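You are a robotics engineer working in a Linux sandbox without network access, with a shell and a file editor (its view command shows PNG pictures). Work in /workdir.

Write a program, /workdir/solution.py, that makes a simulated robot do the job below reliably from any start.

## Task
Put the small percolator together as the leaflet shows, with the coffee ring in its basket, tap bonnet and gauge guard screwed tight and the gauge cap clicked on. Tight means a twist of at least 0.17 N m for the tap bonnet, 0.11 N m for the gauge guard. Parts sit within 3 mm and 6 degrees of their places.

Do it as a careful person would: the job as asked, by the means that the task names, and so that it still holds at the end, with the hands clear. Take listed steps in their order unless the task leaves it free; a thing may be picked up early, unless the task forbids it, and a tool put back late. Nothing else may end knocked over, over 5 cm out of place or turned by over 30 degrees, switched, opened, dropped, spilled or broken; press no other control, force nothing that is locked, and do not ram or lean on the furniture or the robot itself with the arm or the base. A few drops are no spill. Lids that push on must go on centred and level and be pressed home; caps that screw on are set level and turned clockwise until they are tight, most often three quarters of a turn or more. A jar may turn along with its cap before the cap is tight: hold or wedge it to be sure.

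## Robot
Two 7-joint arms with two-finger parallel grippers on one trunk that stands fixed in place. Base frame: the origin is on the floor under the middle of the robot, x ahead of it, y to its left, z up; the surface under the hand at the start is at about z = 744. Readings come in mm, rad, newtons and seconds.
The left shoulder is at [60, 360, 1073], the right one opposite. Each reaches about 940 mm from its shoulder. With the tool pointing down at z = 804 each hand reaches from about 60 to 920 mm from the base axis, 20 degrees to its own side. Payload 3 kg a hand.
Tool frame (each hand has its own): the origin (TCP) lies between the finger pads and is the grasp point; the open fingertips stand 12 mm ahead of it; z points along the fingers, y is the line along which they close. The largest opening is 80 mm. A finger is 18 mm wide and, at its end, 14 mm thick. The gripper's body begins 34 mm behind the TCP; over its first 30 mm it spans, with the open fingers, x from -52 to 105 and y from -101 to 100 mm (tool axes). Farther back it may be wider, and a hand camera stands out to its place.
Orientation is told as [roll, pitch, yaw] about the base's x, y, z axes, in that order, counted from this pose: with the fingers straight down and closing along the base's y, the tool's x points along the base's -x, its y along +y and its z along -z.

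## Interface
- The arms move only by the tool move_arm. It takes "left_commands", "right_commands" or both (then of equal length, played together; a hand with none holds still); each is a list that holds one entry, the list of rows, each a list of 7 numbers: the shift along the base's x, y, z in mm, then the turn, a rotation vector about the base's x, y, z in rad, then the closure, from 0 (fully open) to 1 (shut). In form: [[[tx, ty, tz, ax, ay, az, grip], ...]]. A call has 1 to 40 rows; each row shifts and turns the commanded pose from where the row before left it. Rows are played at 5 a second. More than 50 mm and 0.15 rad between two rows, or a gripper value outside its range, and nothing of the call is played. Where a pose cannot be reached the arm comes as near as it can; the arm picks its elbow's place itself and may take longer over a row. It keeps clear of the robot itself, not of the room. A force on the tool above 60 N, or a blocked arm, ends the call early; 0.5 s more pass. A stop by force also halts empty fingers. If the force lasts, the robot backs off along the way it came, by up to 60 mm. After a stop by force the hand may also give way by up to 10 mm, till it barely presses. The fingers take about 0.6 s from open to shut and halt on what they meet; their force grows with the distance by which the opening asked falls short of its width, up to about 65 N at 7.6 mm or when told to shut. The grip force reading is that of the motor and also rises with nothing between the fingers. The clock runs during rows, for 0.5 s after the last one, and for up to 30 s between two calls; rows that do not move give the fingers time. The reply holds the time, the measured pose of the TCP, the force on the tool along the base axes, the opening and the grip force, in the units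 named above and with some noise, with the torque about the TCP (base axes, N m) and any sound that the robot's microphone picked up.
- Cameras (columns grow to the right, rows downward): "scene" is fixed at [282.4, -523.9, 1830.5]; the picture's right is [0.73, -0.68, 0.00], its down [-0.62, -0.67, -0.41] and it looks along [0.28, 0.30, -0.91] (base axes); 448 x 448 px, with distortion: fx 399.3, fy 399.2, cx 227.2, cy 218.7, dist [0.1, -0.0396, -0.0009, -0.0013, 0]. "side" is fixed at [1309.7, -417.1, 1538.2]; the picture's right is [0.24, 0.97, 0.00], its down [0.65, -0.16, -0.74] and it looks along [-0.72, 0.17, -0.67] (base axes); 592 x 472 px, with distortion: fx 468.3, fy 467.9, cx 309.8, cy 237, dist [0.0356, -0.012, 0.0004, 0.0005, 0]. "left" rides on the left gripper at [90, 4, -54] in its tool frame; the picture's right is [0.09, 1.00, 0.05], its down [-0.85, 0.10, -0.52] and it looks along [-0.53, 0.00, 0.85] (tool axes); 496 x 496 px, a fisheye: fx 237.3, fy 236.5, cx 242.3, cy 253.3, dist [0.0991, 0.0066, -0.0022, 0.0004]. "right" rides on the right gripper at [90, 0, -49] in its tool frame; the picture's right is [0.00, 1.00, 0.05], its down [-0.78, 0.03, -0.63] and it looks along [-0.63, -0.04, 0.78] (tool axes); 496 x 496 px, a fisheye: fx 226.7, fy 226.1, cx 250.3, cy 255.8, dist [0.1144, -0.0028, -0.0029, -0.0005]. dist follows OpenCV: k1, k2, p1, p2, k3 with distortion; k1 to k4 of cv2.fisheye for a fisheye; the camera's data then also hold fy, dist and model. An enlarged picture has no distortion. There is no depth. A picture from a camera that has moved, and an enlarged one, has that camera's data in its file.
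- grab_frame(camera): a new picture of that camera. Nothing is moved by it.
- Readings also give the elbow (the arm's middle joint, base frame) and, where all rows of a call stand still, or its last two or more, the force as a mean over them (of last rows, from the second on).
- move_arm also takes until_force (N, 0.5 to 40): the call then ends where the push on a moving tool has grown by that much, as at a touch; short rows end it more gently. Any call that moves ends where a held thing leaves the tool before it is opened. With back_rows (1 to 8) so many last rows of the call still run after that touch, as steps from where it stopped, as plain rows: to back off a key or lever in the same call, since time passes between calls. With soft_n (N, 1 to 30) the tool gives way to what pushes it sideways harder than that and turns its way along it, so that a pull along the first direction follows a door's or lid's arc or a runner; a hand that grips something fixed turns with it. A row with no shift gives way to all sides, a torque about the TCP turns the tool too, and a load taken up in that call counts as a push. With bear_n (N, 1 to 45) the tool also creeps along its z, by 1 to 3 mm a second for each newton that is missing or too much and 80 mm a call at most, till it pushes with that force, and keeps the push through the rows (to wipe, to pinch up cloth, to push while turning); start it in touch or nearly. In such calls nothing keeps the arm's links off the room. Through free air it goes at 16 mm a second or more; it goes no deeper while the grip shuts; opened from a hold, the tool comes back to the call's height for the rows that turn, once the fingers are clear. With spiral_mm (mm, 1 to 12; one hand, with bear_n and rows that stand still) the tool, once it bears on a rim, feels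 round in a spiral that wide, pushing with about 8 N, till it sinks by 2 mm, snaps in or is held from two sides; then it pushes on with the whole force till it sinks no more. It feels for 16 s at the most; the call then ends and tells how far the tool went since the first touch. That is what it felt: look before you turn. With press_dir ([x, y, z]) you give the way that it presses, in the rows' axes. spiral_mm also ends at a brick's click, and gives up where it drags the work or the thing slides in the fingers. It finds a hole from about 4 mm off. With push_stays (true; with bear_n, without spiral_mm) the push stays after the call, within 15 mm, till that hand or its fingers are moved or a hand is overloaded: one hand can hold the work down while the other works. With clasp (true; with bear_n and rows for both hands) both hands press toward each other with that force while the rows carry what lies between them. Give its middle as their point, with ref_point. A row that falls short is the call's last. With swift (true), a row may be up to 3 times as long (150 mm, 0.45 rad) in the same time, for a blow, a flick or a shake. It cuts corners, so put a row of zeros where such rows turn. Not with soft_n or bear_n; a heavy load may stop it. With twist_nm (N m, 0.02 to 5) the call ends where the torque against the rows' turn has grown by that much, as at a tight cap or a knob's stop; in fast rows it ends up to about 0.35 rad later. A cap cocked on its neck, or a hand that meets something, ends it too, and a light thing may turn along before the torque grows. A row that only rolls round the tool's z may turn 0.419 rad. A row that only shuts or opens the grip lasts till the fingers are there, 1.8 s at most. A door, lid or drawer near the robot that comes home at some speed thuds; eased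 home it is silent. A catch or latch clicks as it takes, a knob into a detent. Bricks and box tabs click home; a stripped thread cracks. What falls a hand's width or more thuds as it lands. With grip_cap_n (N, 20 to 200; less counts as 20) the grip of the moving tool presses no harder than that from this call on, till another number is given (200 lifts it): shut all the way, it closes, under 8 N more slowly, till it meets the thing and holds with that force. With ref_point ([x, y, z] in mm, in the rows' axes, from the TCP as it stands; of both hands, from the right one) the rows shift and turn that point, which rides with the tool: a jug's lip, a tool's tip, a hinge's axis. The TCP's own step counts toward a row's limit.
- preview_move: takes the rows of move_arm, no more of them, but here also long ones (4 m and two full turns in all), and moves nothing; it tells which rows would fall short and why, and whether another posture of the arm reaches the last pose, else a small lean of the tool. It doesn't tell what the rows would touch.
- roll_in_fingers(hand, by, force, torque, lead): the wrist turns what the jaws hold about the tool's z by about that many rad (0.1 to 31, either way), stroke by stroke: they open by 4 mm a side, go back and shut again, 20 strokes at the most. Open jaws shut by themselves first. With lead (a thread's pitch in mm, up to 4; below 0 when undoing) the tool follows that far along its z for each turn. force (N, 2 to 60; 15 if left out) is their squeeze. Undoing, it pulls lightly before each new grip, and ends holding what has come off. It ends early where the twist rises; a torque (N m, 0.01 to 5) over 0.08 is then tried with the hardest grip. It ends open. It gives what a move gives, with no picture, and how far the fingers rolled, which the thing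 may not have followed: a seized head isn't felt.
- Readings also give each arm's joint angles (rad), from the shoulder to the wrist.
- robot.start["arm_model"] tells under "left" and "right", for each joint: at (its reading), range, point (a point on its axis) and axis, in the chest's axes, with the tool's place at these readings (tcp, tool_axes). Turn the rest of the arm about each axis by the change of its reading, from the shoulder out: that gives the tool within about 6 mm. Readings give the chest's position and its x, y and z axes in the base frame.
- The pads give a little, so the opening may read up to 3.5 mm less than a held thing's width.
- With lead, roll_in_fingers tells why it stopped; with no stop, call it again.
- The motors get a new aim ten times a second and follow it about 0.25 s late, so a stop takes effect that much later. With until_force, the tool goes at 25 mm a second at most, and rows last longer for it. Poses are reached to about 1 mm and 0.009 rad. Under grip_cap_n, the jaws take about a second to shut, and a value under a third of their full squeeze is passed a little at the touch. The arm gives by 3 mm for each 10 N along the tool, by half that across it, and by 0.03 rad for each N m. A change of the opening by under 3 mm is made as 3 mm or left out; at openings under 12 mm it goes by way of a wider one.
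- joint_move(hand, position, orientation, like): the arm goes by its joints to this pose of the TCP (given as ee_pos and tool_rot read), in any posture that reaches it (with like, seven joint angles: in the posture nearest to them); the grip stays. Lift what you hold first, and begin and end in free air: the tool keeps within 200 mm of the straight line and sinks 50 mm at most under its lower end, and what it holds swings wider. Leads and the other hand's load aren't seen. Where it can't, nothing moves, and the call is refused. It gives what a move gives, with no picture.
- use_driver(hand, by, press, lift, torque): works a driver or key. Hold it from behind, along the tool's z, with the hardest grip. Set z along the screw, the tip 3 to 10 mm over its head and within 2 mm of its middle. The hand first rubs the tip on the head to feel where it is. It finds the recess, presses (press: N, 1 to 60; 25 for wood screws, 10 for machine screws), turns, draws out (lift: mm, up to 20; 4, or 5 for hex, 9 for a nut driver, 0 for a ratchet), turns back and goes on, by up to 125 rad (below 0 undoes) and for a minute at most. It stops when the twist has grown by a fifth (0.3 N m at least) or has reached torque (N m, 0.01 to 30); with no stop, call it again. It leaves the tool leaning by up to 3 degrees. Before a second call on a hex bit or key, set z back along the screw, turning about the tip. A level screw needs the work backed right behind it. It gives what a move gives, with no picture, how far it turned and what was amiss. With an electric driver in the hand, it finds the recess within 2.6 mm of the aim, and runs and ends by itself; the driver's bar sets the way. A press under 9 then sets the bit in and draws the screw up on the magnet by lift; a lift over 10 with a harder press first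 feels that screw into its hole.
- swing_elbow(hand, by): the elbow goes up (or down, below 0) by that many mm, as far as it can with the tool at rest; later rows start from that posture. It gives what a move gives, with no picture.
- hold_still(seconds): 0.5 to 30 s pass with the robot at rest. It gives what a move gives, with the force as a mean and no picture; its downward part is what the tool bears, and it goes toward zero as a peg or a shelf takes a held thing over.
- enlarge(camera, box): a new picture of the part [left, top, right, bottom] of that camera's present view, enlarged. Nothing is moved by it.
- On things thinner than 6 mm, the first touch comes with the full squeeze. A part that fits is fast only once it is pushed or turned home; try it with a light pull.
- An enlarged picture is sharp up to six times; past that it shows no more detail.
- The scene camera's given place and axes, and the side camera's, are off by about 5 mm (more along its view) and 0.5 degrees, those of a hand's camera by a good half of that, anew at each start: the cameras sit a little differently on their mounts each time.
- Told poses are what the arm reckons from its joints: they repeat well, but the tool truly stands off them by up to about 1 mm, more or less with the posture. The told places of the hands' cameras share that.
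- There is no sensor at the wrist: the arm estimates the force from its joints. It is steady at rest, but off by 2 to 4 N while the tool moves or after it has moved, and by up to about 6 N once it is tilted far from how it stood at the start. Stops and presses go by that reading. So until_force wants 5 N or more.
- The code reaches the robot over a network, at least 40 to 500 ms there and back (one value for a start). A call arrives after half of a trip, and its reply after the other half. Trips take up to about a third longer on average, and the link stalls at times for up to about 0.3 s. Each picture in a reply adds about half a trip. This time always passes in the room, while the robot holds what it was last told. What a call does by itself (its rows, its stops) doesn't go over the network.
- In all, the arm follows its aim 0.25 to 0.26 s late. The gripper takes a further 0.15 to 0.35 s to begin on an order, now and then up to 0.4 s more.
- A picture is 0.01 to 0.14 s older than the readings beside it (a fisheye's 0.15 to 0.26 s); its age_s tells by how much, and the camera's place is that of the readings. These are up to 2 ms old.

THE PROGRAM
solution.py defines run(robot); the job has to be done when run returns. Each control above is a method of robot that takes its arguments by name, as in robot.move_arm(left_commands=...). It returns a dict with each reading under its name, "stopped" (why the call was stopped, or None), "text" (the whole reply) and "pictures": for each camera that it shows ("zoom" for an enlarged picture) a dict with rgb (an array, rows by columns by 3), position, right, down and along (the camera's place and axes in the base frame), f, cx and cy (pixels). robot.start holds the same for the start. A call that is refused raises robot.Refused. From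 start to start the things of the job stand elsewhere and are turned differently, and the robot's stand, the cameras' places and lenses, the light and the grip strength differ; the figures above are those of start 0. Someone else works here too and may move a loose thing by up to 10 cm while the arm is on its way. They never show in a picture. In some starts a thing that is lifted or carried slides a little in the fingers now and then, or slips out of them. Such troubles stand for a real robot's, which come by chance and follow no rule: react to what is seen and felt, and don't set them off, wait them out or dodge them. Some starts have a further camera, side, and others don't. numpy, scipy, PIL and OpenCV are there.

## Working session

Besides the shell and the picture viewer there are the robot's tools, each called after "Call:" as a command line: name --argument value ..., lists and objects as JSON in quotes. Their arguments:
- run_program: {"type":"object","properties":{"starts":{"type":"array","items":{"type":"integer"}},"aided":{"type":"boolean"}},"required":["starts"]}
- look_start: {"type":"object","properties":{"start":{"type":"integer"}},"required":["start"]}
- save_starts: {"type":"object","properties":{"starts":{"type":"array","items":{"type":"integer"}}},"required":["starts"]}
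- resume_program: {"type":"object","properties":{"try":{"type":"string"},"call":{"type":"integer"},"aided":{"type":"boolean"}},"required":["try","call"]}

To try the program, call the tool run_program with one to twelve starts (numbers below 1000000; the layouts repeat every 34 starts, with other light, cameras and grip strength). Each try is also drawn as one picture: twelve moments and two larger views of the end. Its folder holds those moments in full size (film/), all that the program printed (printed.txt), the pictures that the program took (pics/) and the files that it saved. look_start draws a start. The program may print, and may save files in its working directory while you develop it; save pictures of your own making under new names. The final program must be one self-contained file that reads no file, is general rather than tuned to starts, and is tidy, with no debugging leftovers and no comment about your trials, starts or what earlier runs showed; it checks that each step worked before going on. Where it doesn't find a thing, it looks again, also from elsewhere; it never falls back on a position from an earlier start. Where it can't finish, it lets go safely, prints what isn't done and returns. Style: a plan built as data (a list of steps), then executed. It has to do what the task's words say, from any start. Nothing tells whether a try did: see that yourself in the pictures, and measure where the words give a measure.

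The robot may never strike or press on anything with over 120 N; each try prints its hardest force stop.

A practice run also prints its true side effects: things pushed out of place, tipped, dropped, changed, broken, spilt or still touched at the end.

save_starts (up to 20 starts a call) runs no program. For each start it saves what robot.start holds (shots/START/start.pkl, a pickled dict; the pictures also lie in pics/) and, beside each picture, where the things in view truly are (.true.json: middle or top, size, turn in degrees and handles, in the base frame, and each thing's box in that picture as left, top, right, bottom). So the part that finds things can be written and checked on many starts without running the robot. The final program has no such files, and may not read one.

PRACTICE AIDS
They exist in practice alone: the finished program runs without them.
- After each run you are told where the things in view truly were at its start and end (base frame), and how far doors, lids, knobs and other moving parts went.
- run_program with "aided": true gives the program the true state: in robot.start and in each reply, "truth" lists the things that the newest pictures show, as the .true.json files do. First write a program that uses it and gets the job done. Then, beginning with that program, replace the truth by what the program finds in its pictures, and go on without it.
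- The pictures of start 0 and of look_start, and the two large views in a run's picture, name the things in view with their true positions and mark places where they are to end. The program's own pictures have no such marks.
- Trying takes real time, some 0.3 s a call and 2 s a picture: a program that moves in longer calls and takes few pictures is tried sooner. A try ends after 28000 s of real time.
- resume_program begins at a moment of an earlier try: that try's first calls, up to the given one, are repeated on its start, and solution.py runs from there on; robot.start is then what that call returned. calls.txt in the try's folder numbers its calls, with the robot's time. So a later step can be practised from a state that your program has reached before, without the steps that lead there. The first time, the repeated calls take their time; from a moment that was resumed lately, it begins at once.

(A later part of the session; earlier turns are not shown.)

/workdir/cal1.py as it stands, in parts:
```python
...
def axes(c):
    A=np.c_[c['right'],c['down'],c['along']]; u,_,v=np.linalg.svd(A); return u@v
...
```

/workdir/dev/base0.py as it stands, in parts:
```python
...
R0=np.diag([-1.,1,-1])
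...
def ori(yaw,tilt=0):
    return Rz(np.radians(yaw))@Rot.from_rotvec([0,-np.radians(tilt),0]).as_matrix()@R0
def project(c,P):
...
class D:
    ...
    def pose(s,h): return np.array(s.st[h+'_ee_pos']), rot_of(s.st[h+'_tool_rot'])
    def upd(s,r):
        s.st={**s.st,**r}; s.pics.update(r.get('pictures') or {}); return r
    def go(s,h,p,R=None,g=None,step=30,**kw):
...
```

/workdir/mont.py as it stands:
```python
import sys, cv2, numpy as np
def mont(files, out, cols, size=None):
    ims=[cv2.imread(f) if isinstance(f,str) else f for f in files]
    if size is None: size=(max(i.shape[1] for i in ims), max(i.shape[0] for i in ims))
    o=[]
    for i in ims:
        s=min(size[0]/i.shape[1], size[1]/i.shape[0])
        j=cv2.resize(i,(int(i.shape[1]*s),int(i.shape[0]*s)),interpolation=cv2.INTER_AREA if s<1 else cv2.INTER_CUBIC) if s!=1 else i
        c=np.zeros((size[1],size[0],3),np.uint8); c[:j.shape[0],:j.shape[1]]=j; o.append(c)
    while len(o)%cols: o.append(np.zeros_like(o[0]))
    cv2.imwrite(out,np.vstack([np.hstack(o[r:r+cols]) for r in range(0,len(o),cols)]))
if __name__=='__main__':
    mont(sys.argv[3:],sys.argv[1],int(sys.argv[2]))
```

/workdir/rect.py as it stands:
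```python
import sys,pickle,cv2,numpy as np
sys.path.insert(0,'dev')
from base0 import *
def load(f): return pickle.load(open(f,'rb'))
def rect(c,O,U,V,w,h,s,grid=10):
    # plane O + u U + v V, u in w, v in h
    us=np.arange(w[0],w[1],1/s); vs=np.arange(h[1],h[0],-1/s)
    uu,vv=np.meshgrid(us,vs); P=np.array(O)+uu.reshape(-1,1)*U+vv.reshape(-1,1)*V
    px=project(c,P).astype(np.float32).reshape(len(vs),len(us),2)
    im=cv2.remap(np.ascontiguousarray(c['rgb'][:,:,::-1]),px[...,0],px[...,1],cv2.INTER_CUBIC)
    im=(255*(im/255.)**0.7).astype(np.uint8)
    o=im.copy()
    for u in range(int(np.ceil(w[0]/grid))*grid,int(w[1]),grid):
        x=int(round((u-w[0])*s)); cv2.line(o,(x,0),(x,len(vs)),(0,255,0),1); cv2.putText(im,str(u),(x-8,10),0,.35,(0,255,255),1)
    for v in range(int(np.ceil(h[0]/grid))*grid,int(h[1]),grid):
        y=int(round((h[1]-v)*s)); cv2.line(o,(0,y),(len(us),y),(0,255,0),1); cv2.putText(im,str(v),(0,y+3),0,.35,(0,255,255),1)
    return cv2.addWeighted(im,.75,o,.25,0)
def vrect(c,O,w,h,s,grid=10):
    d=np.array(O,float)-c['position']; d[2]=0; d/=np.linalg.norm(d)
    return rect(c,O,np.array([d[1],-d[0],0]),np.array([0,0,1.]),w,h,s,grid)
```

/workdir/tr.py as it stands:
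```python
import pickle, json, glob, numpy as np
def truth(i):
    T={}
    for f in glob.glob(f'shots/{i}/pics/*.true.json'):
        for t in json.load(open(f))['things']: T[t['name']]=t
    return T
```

```bash
cd /workdir; R=$(ls -d runs/* | tail -1); cat $R/printed.txt
```

```text
go right [ 600 -300 1000] err [-0.3  0.2 -0.2] [0.    0.    0.002] None [-0.1, -0.7, 0.5] [0.012, 0.07, 0.101, 2.178, -0.009, 0.895, 0.117] []
[0. 0. 0.] [-0.2 -0.3 -0.2] [ 0. -2. -2.] [0.1, -0.5, 0.0] [-0.02, -0.01, -0.04] [0.01, 0.068, 0.099, 2.18, -0.009, 0.892, 0.115] 2.6
[0. 0. 0.] [-0.2 -0.3 -0.1] [ 0. -2. -2.] [0.2, -0.6, 0.1] [-0.02, -0.02, -0.05] [0.01, 0.068, 0.099, 2.18, -0.009, 0.894, 0.115] 3.4
[0. 0. 0.] [-0.2 -0.3 -0.1] [ 0. -2. -2.] [0.0, -0.7, 0.1] [-0.02, -0.02, -0.04] [0.01, 0.068, 0.099, 2.18, -0.009, 0.894, 0.115] 4.2
[0.3 0.  0. ] [0.8 0.2 0. ] [ 0. -2. -2.] [-0.2, -0.6, 0.1] [-0.04, -0.06, 0.01] [0.012, 0.07, 0.101, 2.176, -0.009, 0.894, 0.117] 5.0
[0.6 0.  0. ] [ 0.7  0.2 -0.2] [ 0. -2. -2.] [-0.2, -0.6, 0.2] [-0.04, -0.06, 0.0] [0.012, 0.07, 0.101, 2.176, -0.009, 0.894, 0.117] 5.8
[0.9 0.  0. ] [ 0.7  0.1 -0.1] [ 0. -2. -2.] [-0.4, -0.5, 0.2] [-0.05, -0.08, 0.0] [0.012, 0.07, 0.101, 2.176, -0.009, 0.894, 0.117] 6.6
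[1.2 0.  0. ] [1.3 0.3 0.1] [ 0. -2. -2.] [-0.3, -0.7, 0.1] [0.02, -0.11, -0.04] [0.012, 0.072, 0.101, 2.175, -0.009, 0.895, 0.117] 7.4
[1.5 0.  0. ] [1.3 0.2 0.1] [ 0. -2. -2.] [-0.3, -0.8, 0.1] [0.04, -0.12, -0.06] [0.012, 0.072, 0.101, 2.175, -0.009, 0.895, 0.117] 8.2
[1.8 0.  0. ] [1.4 0.  0. ] [ 0. -2. -2.] [-0.2, -0.7, -0.1] [0.03, -0.11, -0.04] [0.012, 0.072, 0.101, 2.175, -0.009, 0.895, 0.117] 9.0
[2.1 0.  0. ] [2.4 0.4 0. ] [ 0. -2. -2.] [-0.3, -0.7, -0.3] [-0.02, -0.1, -0.04] [0.012, 0.075, 0.101, 2.171, -0.01, 0.895, 0.117] 9.8
[2.4 0.  0. ] [2.3 0.4 0. ] [ 0. -2. -2.] [-0.2, -0.7, -0.2] [-0.03, -0.08, -0.04] [0.012, 0.075, 0.101, 2.171, -0.01, 0.895, 0.117] 10.6
[-0.3  0.   0. ] [2.3 0.4 0. ] [ 0. -2. -2.] [-0.2, -0.8, -0.2] [-0.01, -0.08, -0.04] [0.012, 0.075, 0.101, 2.171, -0.01, 0.895, 0.117] 11.4
[-0.6  0.   0. ] [2.3 0.4 0. ] [ 0. -2. -2.] [-0.3, -0.7, -0.1] [-0.02, -0.09, -0.03] [0.012, 0.075, 0.101, 2.171, -0.01, 0.895, 0.117] 12.2
[-0.9  0.   0. ] [1.3 0.1 0.1] [ 0. -2. -2.] [-0.2, -0.4, -0.2] [-0.03, -0.07, -0.03] [0.012, 0.072, 0.101, 2.175, -0.009, 0.894, 0.117] 13.0
[-1.2  0.   0. ] [1.3 0.1 0.2] [ 0. -2. -2.] [-0.1, -0.5, -0.2] [-0.03, -0.07, -0.04] [0.012, 0.072, 0.101, 2.175, -0.009, 0.895, 0.117] 13.8
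[-1.5  0.   0. ] [1.3 0.1 0.2] [ 0. -2. -2.] [-0.2, -0.5, -0.2] [-0.02, -0.06, -0.04] [0.012, 0.072, 0.101, 2.175, -0.009, 0.895, 0.117] 14.6
[-1.8  0.   0. ] [1.3 0.1 0.2] [ 0. -2. -2.] [-0.2, -0.4, -0.2] [-0.05, -0.07, -0.04] [0.012, 0.072, 0.101, 2.175, -0.009, 0.895, 0.117] 15.3
[-2.1  0.   0. ] [ 0.2 -0.3  0.2] [ 0. -2. -2.] [0.0, -0.5, -0.2] [0.02, -0.04, -0.08] [0.012, 0.068, 0.099, 2.178, -0.009, 0.894, 0.117] 16.1
[-2.4  0.   0. ] [ 0.2 -0.2  0.2] [ 0. -2. -2.] [0.1, -0.4, -0.1] [0.01, -0.05, -0.09] [0.012, 0.068, 0.099, 2.178, -0.009, 0.894, 0.117] 16.9
[0.  0.3 0. ] [ 0.2 -0.2  0.2] [ 0. -2. -2.] [0.0, -0.5, -0.1] [0.03, -0.04, -0.09] [0.012, 0.068, 0.099, 2.178, -0.009, 0.894, 0.117] 17.8
[0.  0.6 0. ] [0.1 0.7 0.1] [ 0. -2. -2.] [0.1, -0.5, 0.0] [0.04, -0.06, -0.11] [0.012, 0.068, 0.101, 2.178, -0.009, 0.894, 0.119] 18.5
[0.  0.9 0. ] [0.1 0.7 0.1] [ 0. -2. -2.] [0.1, -0.5, 0.0] [0.04, -0.06, -0.1] [0.012, 0.068, 0.101, 2.178, -0.009, 0.894, 0.119] 19.3
[0.  1.2 0. ] [0.1 0.7 0.1] [ 0. -2. -2.] [0.3, -0.5, 0.0] [0.03, -0.05, -0.11] [0.012, 0.068, 0.101, 2.178, -0.009, 0.894, 0.119] 20.1
[0.  1.5 0. ] [-0.2  1.6  0.1] [ 0. -2. -2.] [0.1, -1.0, 0.0] [0.1, -0.06, -0.08] [0.014, 0.068, 0.101, 2.18, -0.009, 0.894, 0.12] 20.9
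[0.  1.8 0. ] [-0.1  1.6  0.2] [ 0. -2. -2.] [0.1, -0.7, -0.1] [0.09, -0.06, -0.1] [0.014, 0.068, 0.101, 2.18, -0.009, 0.894, 0.12] 21.7
[ 0.  -0.3  0. ] [-0.1  1.6  0.2] [ 0. -2. -2.] [0.0, -0.9, -0.2] [0.11, -0.08, -0.07] [0.014, 0.068, 0.101, 2.18, -0.009, 0.894, 0.12] 22.5
[ 0.  -0.6  0. ] [0.2 0.7 0.1] [ 0. -2.  0.] [0.0, -0.7, -0.4] [0.05, -0.04, -0.05] [0.012, 0.068, 0.101, 2.178, -0.009, 0.894, 0.117] 23.3
[ 0.  -0.9  0. ] [0.1 0.7 0. ] [ 0. -2. -2.] [0.0, -0.5, -0.3] [0.03, -0.04, -0.04] [0.012, 0.068, 0.101, 2.178, -0.009, 0.894, 0.119] 24.1
[ 0.  -1.2  0. ] [0.1 0.7 0. ] [ 0. -2. -2.] [-0.1, -0.6, -0.3] [0.04, -0.05, -0.04] [0.012, 0.068, 0.101, 2.178, -0.009, 0.894, 0.119] 24.9
[ 0.  -1.5  0. ] [0.1 0.7 0. ] [ 0. -2. -2.] [0.0, -0.5, -0.3] [0.02, -0.03, -0.05] [0.012, 0.068, 0.101, 2.178, -0.009, 0.894, 0.119] 25.6
[ 0.  -1.8  0. ] [ 0.4 -0.3  0.1] [ 0. -2. -2.] [0.0, -0.7, -0.1] [0.0, 0.01, -0.04] [0.01, 0.068, 0.099, 2.178, -0.009, 0.894, 0.115] 26.4
[ 0.  0. -2.] [ 0.3 -0.2 -1.9] [ 0. -2. -2.] [-0.1, -1.0, 0.1] [-0.05, 0.0, -0.07] [0.012, 0.072, 0.099, 2.18, -0.009, 0.888, 0.117] 27.2
[ 0.  0. -4.] [ 0.2 -0.1 -4. ] [ 0. -2. -2.] [-0.2, -1.5, 0.0] [0.0, -0.08, -0.05] [0.012, 0.075, 0.099, 2.182, -0.01, 0.883, 0.117] 28.0
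[ 0.  0. -6.] [ 0.5 -0.2 -6.1] [ 0. -2. -2.] [-0.1, -1.6, 0.4] [0.01, -0.03, 0.04] [0.012, 0.079, 0.099, 2.185, -0.01, 0.878, 0.117] 28.8
[ 0.  0. -8.] [ 0.3 -0.3 -8.2] [ 0. -2. -2.] [0.1, -1.6, -0.1] [-0.02, -0.08, 0.03] [0.012, 0.08, 0.099, 2.187, -0.01, 0.874, 0.117] 29.6
[  0.   0. -10.] [  0.3  -0.2 -10.4] [ 0.  0. -2.] [0.1, -1.5, -0.4] [-0.02, -0.05, 0.1] [0.012, 0.084, 0.099, 2.189, -0.01, 0.869, 0.117] 30.4
[  0.   0. -12.] [  0.2  -0.4 -11.6] [ 0. -2. -2.] [-0.5, -1.4, -0.6] [-0.06, -0.09, 0.1] [0.012, 0.086, 0.099, 2.19, -0.01, 0.866, 0.117] 31.2
[  0.   0. -14.] [  0.3  -0.3 -13.9] [ 0.  0. -2.] [0.0, -1.5, -0.4] [-0.07, 0.03, 0.13] [0.012, 0.089, 0.099, 2.192, -0.012, 0.86, 0.119] 32.0
[  0.   0. -16.] [  0.3  -0.2 -15.4] [ 0. -2. -2.] [0.3, -1.9, -0.2] [0.01, 0.08, 0.12] [0.012, 0.091, 0.099, 2.194, -0.012, 0.855, 0.119] 32.8
[ 0.  0. 10.] [ 0.3 -0.4 -6.3] [ 0. -2. -2.] [0.4, -1.2, -1.8] [0.0, 0.05, -0.11] [0.012, 0.077, 0.099, 2.185, -0.01, 0.878, 0.117] 33.5
[ 0.  0. 20.] [ 0.3 -0.4  3.8] [ 0. -2.  0.] [0.4, -0.7, -1.4] [-0.16, -0.04, -0.14] [0.012, 0.063, 0.099, 2.175, -0.009, 0.902, 0.115] 34.3
[ 0.  0. 30.] [ 0.2 -0.3 14. ] [ 0. -2.  0.] [0.0, -0.7, -0.2] [-0.07, -0.03, -0.15] [0.012, 0.049, 0.099, 2.164, -0.007, 0.929, 0.113] 35.1
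[  0.   0. -10.] [ 0.3 -0.2  4.1] [ 0. -2. -2.] [-0.2, -1.5, 0.4] [0.04, -0.06, 0.08] [0.012, 0.063, 0.099, 2.175, -0.009, 0.904, 0.115] 35.9
[  0.   0. -20.] [ 0.3 -0.4 -5.3] [ 0. -2. -2.] [0.7, 0.0, 0.3] [-0.14, 0.02, 0.04] [0.012, 0.077, 0.099, 2.185, -0.01, 0.88, 0.117] 36.7
[  0.   0. -30.] [  0.2  -0.4 -15.6] [ 0. -2. -2.] [-0.3, -0.1, 2.4] [-0.26, 0.09, 0.05] [0.012, 0.091, 0.099, 2.194, -0.012, 0.855, 0.119] 37.5
[ 0.  0. 30.] [ 0.2 -0.5 14.4] [ 0. -2. -2.] [0.9, -0.4, -0.3] [-0.15, 0.11, -0.14] [0.012, 0.049, 0.099, 2.164, -0.007, 0.927, 0.113] 38.3
[  0.   0. -30.] [ -0.1   0.  -15.5] [0. 0. 0.] [-2.8, -0.4, 4.6] [-0.19, 0.12, -0.16] [0.014, 0.093, 0.098, 2.194, -0.012, 0.857, 0.119] 39.1
[ 0.  0. 30.] [ 0.1 -0.3 14.3] [ 0. -2.  0.] [0.6, -1.0, -1.0] [-0.18, 0.13, -0.2] [0.014, 0.049, 0.098, 2.164, -0.007, 0.927, 0.115] 39.9
[  0.   0. -30.] [ -0.1   0.1 -15.5] [0. 0. 0.] [-0.8, -1.0, 0.2] [-0.01, -0.15, -0.06] [0.014, 0.091, 0.098, 2.194, -0.012, 0.857, 0.119] 40.7
[  0.   -0.3 -15.6] [ 0. -2.  0.] [-0.9, -1.2, 0.1] [0.01, -0.16, -0.07] [0.014, 0.091, 0.098, 2.194, -0.012, 0.855, 0.119] 42.5
[  0.   -0.3 -15.6] [ 0. -2.  0.] [-1.0, -1.2, 0.0] [0.01, -0.16, -0.08] [0.014, 0.091, 0.098, 2.194, -0.012, 0.855, 0.119] 44.3
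[  0.   -0.3 -15.6] [ 0. -2.  0.] [-0.9, -1.2, -0.2] [-0.01, -0.15, -0.08] [0.014, 0.091, 0.098, 2.194, -0.012, 0.855, 0.119] 46.1
[ 40.3  -0.2 -16.1] [ 0. -2.  0.] [-0.9, -1.1, -0.7] [-0.07, -0.13, -0.19] [0.014, 0.201, 0.093, 2.047, -0.024, 0.894, 0.119] 48.1
[  0.1  -0.3 -15.6] [ 0. -2. -2.] [1.2, -0.9, 0.3] [0.13, 0.16, -0.05] [0.016, 0.091, 0.096, 2.196, -0.012, 0.855, 0.119] 50.0
[ 40.2   0.1 -16.2] [ 0. -2.  0.] [-0.4, -0.2, -0.3] [-0.14, -0.1, 0.03] [0.016, 0.199, 0.093, 2.047, -0.023, 0.894, 0.119] 52.0
[  0.2   0.  -15.8] [ 0. -2. -2.] [-0.6, -1.1, 1.9] [0.21, -0.12, -0.1] [0.016, 0.091, 0.096, 2.194, -0.012, 0.855, 0.119] 54.1
[ 40.1  -0.1 -15.9] [ 0. -2. -2.] [-0.2, 0.1, 0.6] [-0.25, -0.17, 0.0] [0.016, 0.199, 0.091, 2.047, -0.023, 0.894, 0.119] 56.1
[ -0.1   0.  -15.7] [ 0. -2. -2.] [0.3, -2.0, 0.4] [0.13, 0.02, -0.08] [0.017, 0.091, 0.096, 2.196, -0.012, 0.855, 0.119] 58.1
```

```bash
cd /workdir; python3 - <<'E'
import sys; sys.path.insert(0,'/workdir')
from rect import *
from cal1 import axes
import glob
for conv in ('xyz','XYZ'):
 for R in sorted(glob.glob('runs/008*'))[:3]:
  for h in ('left','right'):
   o=[];t=[]
   for k in range(7):
    c,st=load(f'{R}/{h}_spin{k}.pkl'); p=np.array(st[h+'_ee_pos']); M=Rot.from_euler(conv,st[h+'_tool_rot']).as_matrix()@R0; A=M.T@axes(c)
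    if k==0: A0=A
    o.append(1000*Rot.from_matrix(A@A0.T).as_rotvec()); t.append(M.T@(c['position']-p))
   print(conv,h,np.round(np.std(o,0),2),np.round(np.std(t,0),2),np.round(np.array(o)[:,1],1),np.round(np.array(o)[:,0],1))
E
```

```text
xyz left [0.75 1.47 0.39] [0.2  0.12 0.12] [ 0.  -0.6 -2.7 -4.3 -3.4 -2.  -0.7] [ 0.  -0.2 -0.4  1.   1.9  0.6  0.2]
xyz right [0.76 1.39 0.53] [0.14 0.14 0.12] [ 0.  -1.4 -2.6 -3.6 -4.5 -1.8 -3. ] [ 0.  -0.6 -1.7 -1.2  0.3 -1.8 -1.4]
xyz left [0.98 1.22 1.04] [0.14 0.13 0.08] [0.  0.2 1.6 1.7 4.  1.9 1.6] [ 0.  -0.3  0.1 -1.1 -2.7  0.4 -0.7]
xyz right [1.01 1.32 0.8 ] [0.11 0.13 0.11] [ 0.  -0.2  2.4  3.3  2.7  0.5  2.1] [ 0.  -0.5  0.  -1.8 -2.4  0.7 -0.4]
xyz left [0.95 1.92 0.53] [0.11 0.08 0.18] [ 0.  -0.2 -2.7 -4.  -5.8 -1.8 -1.4] [ 0.  -2.  -2.2 -2.2 -0.8 -1.  -3. ]
xyz right [0.89 1.97 0.61] [0.18 0.14 0.18] [ 0.  -0.6 -2.9 -4.7 -6.1 -3.  -2.7] [ 0.  -0.6 -2.6 -1.2 -0.7 -1.8 -2.4]
XYZ left [2.39 3.15 0.82] [0.27 0.15 0.29] [  0.   -3.4  -5.9  -4.3 -11.3  -5.2  -3.9] [ 0.  -0.8  0.1 -2.6  5.8  0.9  0. ]
XYZ right [3.51 1.05 0.62] [0.11 0.22 0.1 ] [ 0.   1.8 -0.6 -0.2 -1.8  0.2 -1. ] [ 0.  -7.5 -4.5 -7.6  2.5 -5.3 -4.9]
XYZ left [1.04 2.14 0.95] [0.18 0.14 0.18] [ 0.  -6.4 -1.5 -1.1  0.8 -1.3 -1.6] [ 0.   1.   0.7  0.6 -2.2  0.8  0.9]
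XYZ right [0.91 2.79 0.74] [0.14 0.14 0.2 ] [0.  1.8 5.6 2.2 9.1 3.7 5.3] [ 0.  -1.4 -0.5 -2.2 -2.4 -0.5 -0.1]
XYZ left [1.19 2.83 0.78] [0.14 0.09 0.25] [ 0.  -3.3 -6.5 -9.4 -7.7 -5.6 -5.2] [ 0.   1.  -0.7 -1.5 -0.7  0.2 -3. ]
XYZ right [2.91 2.82 0.87] [0.15 0.17 0.19] [ 0.  -0.8 -2.8 -1.8 -9.4 -2.9 -2.6] [ 0.  -3.6 -6.7 -4.3  0.4 -6.9 -7. ]
```

```bash
cd /workdir; cat > t2.py <<'E'
from rect import *
from mont import mont
from tr import truth
from cal1 import axes
T=truth(1)
g,X=pickle.load(open('cal2.pkl','rb')); ref=pickle.load(open('cal1.pkl','rb'))
CAL={'left':np.r_[X[0][:3],ref['runs/008_start1','left'][3:]],'right':np.r_[X[1][:3],ref['runs/008_start1','right'][3:]]}
def cal(f,h):
    c,st=load('runs/006_start1/'+f+'.pkl'); A=axes(c); x=CAL[h]; c['position']=c['position']+A@x[:3]; A=A@Rot.from_rotvec(x[3:]/1000).as_matrix(); c['right'],c['down'],c['along']=A.T; return c
def O(n): return np.array([*T[n]['centre'][:2],T[n]['foot_top_z'][0]],float)
a=np.radians(-54); y=np.array([-np.sin(a),np.cos(a),0]); C=O('small percolator')+28.5*y
if __name__=='__main__':
    print(C)
    X_,Y_=np.eye(3)[:2]
    o=[rect(cal('p_top','right'),C+[0,0,225],X_,Y_,(-120,120),(-120,120),2.6,10),rect(cal('p_top2','right'),C+[0,0,225],X_,Y_,(-120,120),(-120,120),2.6,10)]
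    for z in (55,):
        o+=[rect(cal('p_well','right'),C+[0,0,z],X_,Y_,(-40,40),(-40,40),7.8,10),rect(cal('p_well2','right'),C+[0,0,z],X_,Y_,(-40,40),(-40,40),7.8,10)]
    tap=C-131*y
    o+=[vrect(cal('p_tap','right'),tap,(-40,40),(30,110),7.8,5),rect(cal('p_tap2','right'),tap+[0,0,95],X_,Y_,(-30,30),(-30,30),10,5)]
    mont(o,'v/m.png',3)
E
python3 t2.py
```

```text
[ 698.05698434 -114.24812031  735.        ]
```

View /workdir/v/m.png

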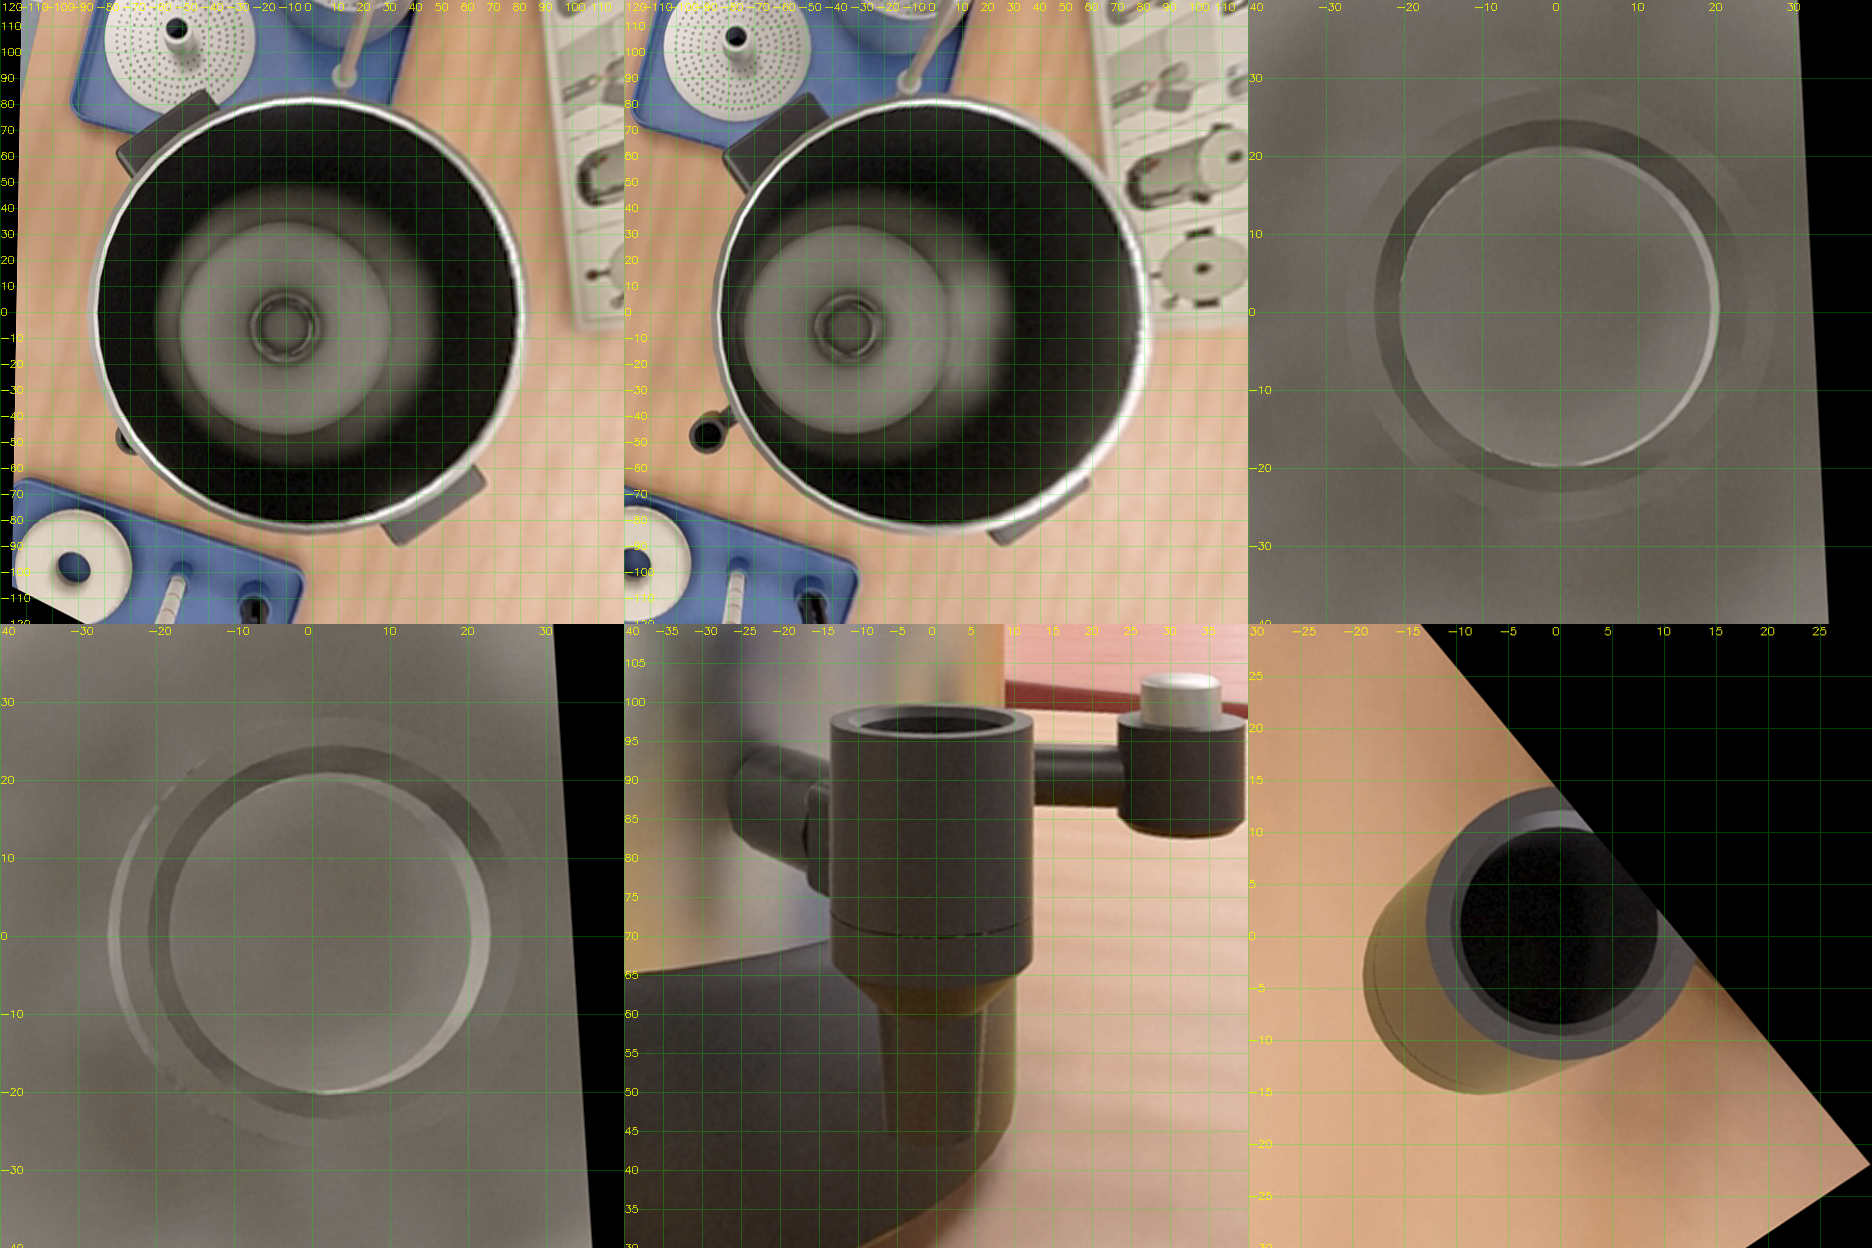

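```bash
cd /workdir; cat > t4.py <<'E'
from t2 import *
X_,Y_=np.eye(3)[:2]
an=np.radians(-54-90+55); ga=C+115*np.array([np.cos(an),np.sin(an),0])
o=[vrect(cal('h_bonnet','left'),O('tap bonnet'),(-30,30),(-20,70),8,5),vrect(cal('h_bonnet2','left'),O('tap bonnet'),(-30,30),(-20,70),8,5),
vrect(cal('h_cup2','left'),O('tap seat cup'),(-20,20),(-10,50),12,5),vrect(cal('h_cap','right'),O('gauge cap'),(-20,20),(-15,45),12,5),
rect(cal('h_guardtop','right'),O('gauge guard')+[0,0,125],X_,Y_,(-20,20),(-30,30),12,5),rect(cal('h_tubetop','right'),O('sight tube')+[0,0,127],X_,Y_,(-20,20),(-30,30),12,5),
rect(cal('p_gauge2','right'),ga+[0,0,105],X_,Y_,(-20,20),(-30,30),12,5),vrect(cal('p_gauge','right'),ga,(-20,20),(65,125),12,5)]
mont(o,'v/m.png',4)
E
python3 t4.py
```

```text
(no output)
```

View /workdir/v/m.png

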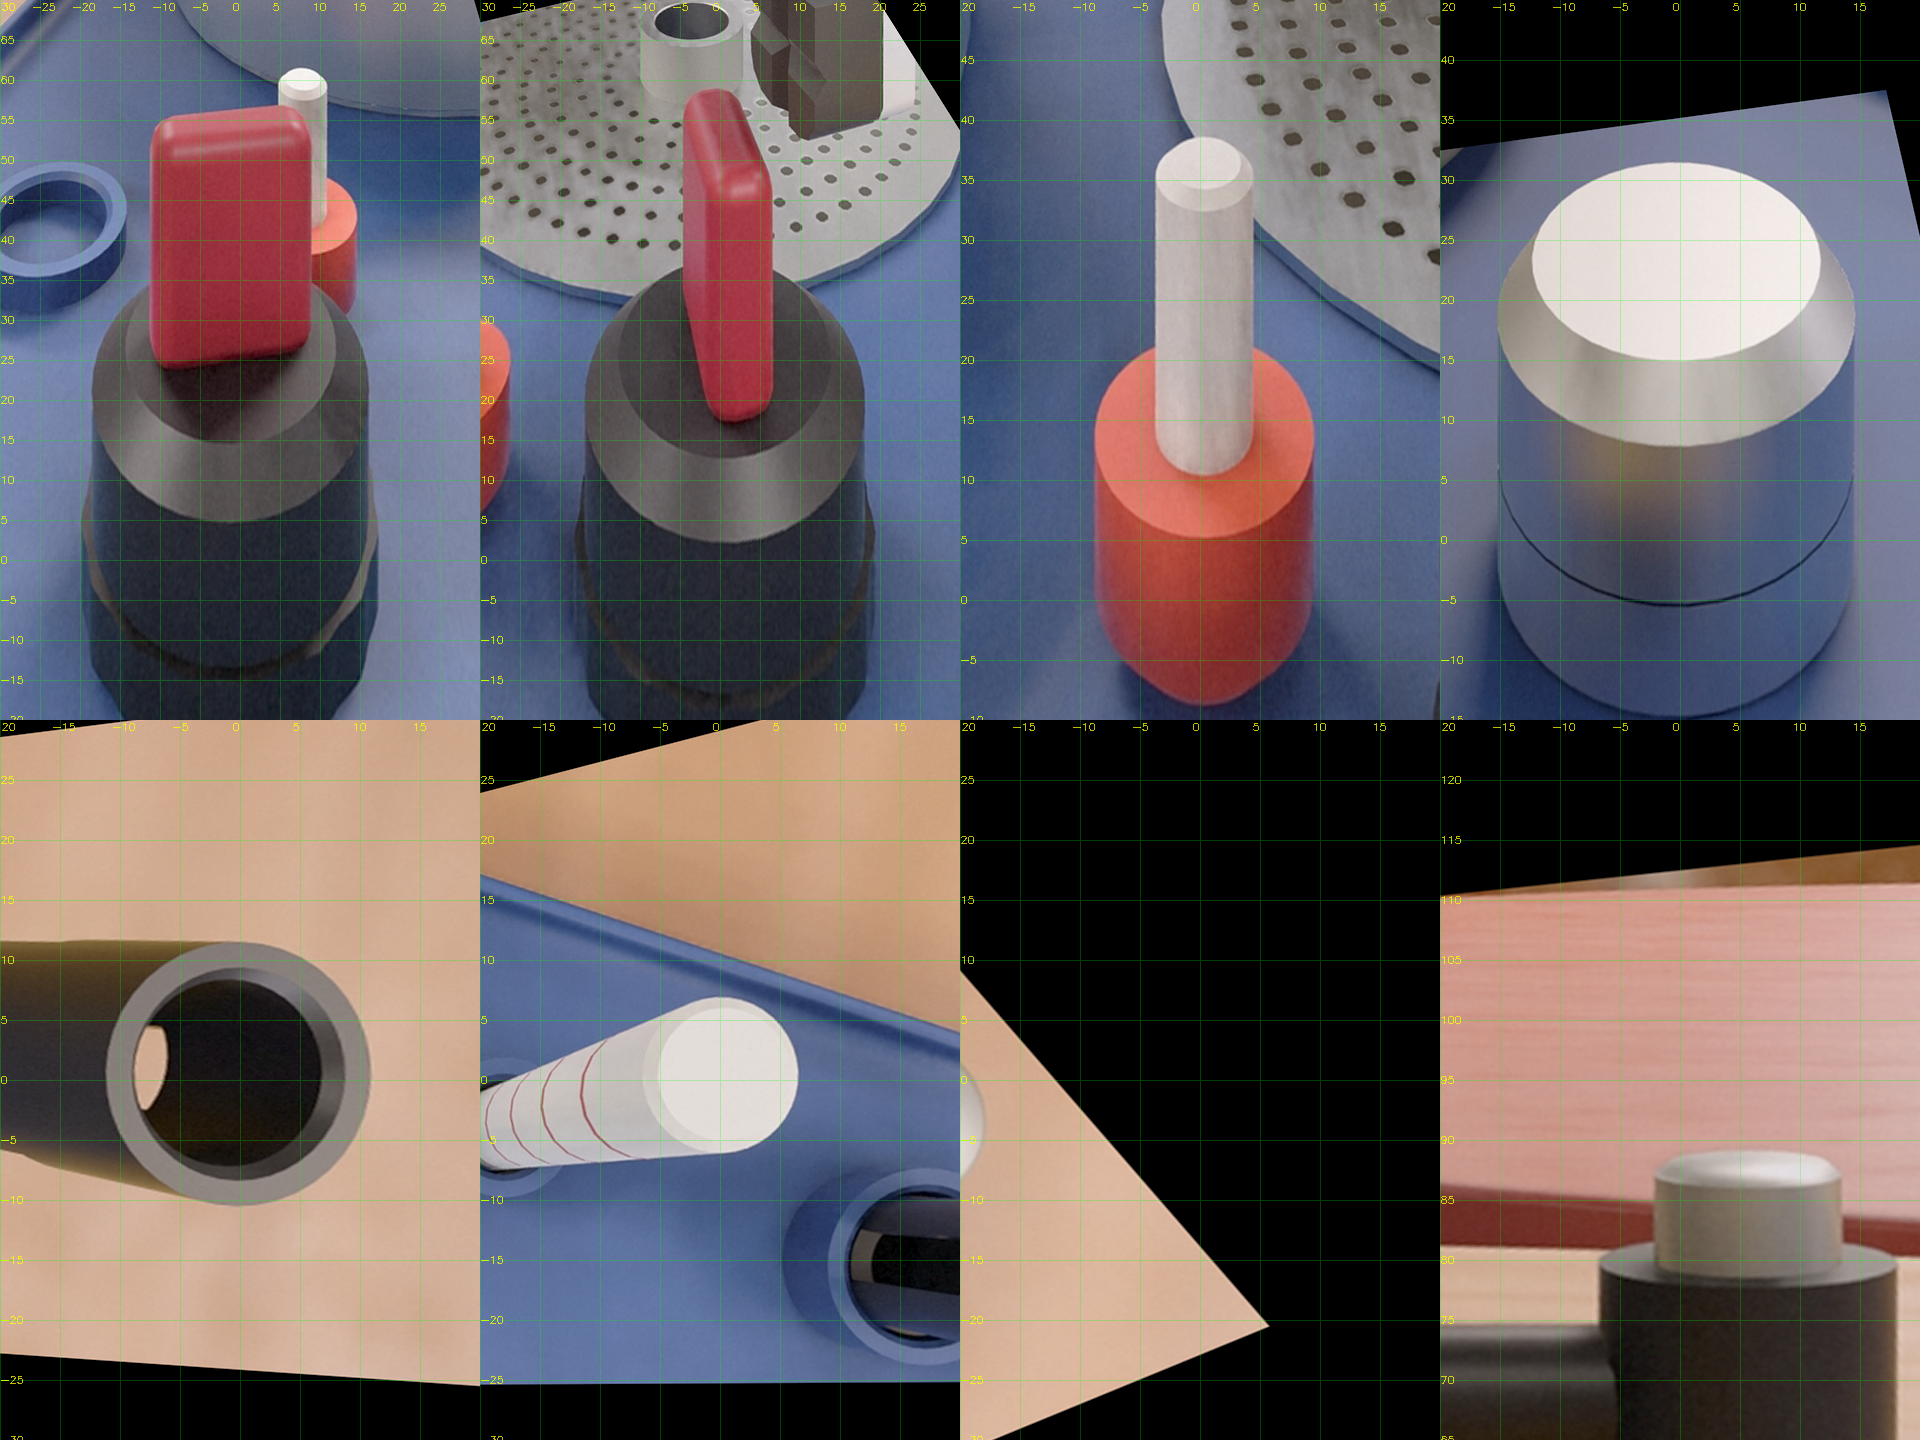

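```bash
cd /workdir; cat > dev/e5.py <<'E'
def run(robot):
    import io,contextlib
    d=D(robot); T={t['name']:t for t in robot.start['truth']}
    zt=T['small percolator']['foot_top_z'][0]; out={}
    def st(): return {k:v for k,v in d.st.items() if k not in('pictures','text','truth')}
    def frame(h,name):
        d.upd(robot.grab_frame(camera=h)); out[name]=(d.pics[h],st())
    def zoom(h,pts,name):
        u=project(d.pics[h],pts); box=[int(v) for v in np.clip([*u.min(0),*u.max(0)],0,496)]
        out[name]=(robot.enlarge(camera=h,box=box)['pictures']['zoom'],st())
    cen={'left':np.mean([T[n]['centre'] for n in('coffee basket','spreader plate')],0)+[0,0,0],'right':np.mean([T[n]['centre'] for n in('percolator lid','coffee filter ring')],0)}
    with contextlib.redirect_stdout(io.StringIO()):
      for h in ('left','right'):
        out[h+'_0']=(d.pics[h],st()); p,R=d.pose(h)
        for sg in (1,-1):
            zoom(h,p+np.array([[x,sg*y,z] for x in(-12,14) for y,z in((36,16),(58,16),(40,-34),(72,-34))])@R.T,f'{h}_fin{sg}')
      for h,s in (('left',1),('right',-1)):
        for k,(off,yaw) in enumerate((([20,0],0),([-90,s*110],-s*45))):
            p=np.r_[cen[h][:2]+off,zt+335]; sh=np.array([60,s*360]); r=np.linalg.norm(p[:2]-sh); p[:2]=sh+(p[:2]-sh)*np.clip(r,380,730)/r
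            d.go(h,p,ori(yaw),step=45); d.upd(robot.hold_still(seconds=.5)); frame(h,f'{h}_{k+1}')
            n=2 if h=='left' else 1; w=250 if h=='left' else 200
            for i in range(n):
                for j in range(n):
                    xs=np.linspace(-w,w,n+1); pts=[[cen[h][0]+x,cen[h][1]+y,zt] for x in (xs[i]-8,xs[i+1]+8) for y in (xs[j]-8,xs[j+1]+8)]
                    zoom(h,np.array(pts),f'{h}_{k+1}_{i}{j}')
    pickle.dump(out,open('survey.pkl','wb'))
E
cat dev/base0.py dev/e5.py > solution.py
```

```text
(no output)
```

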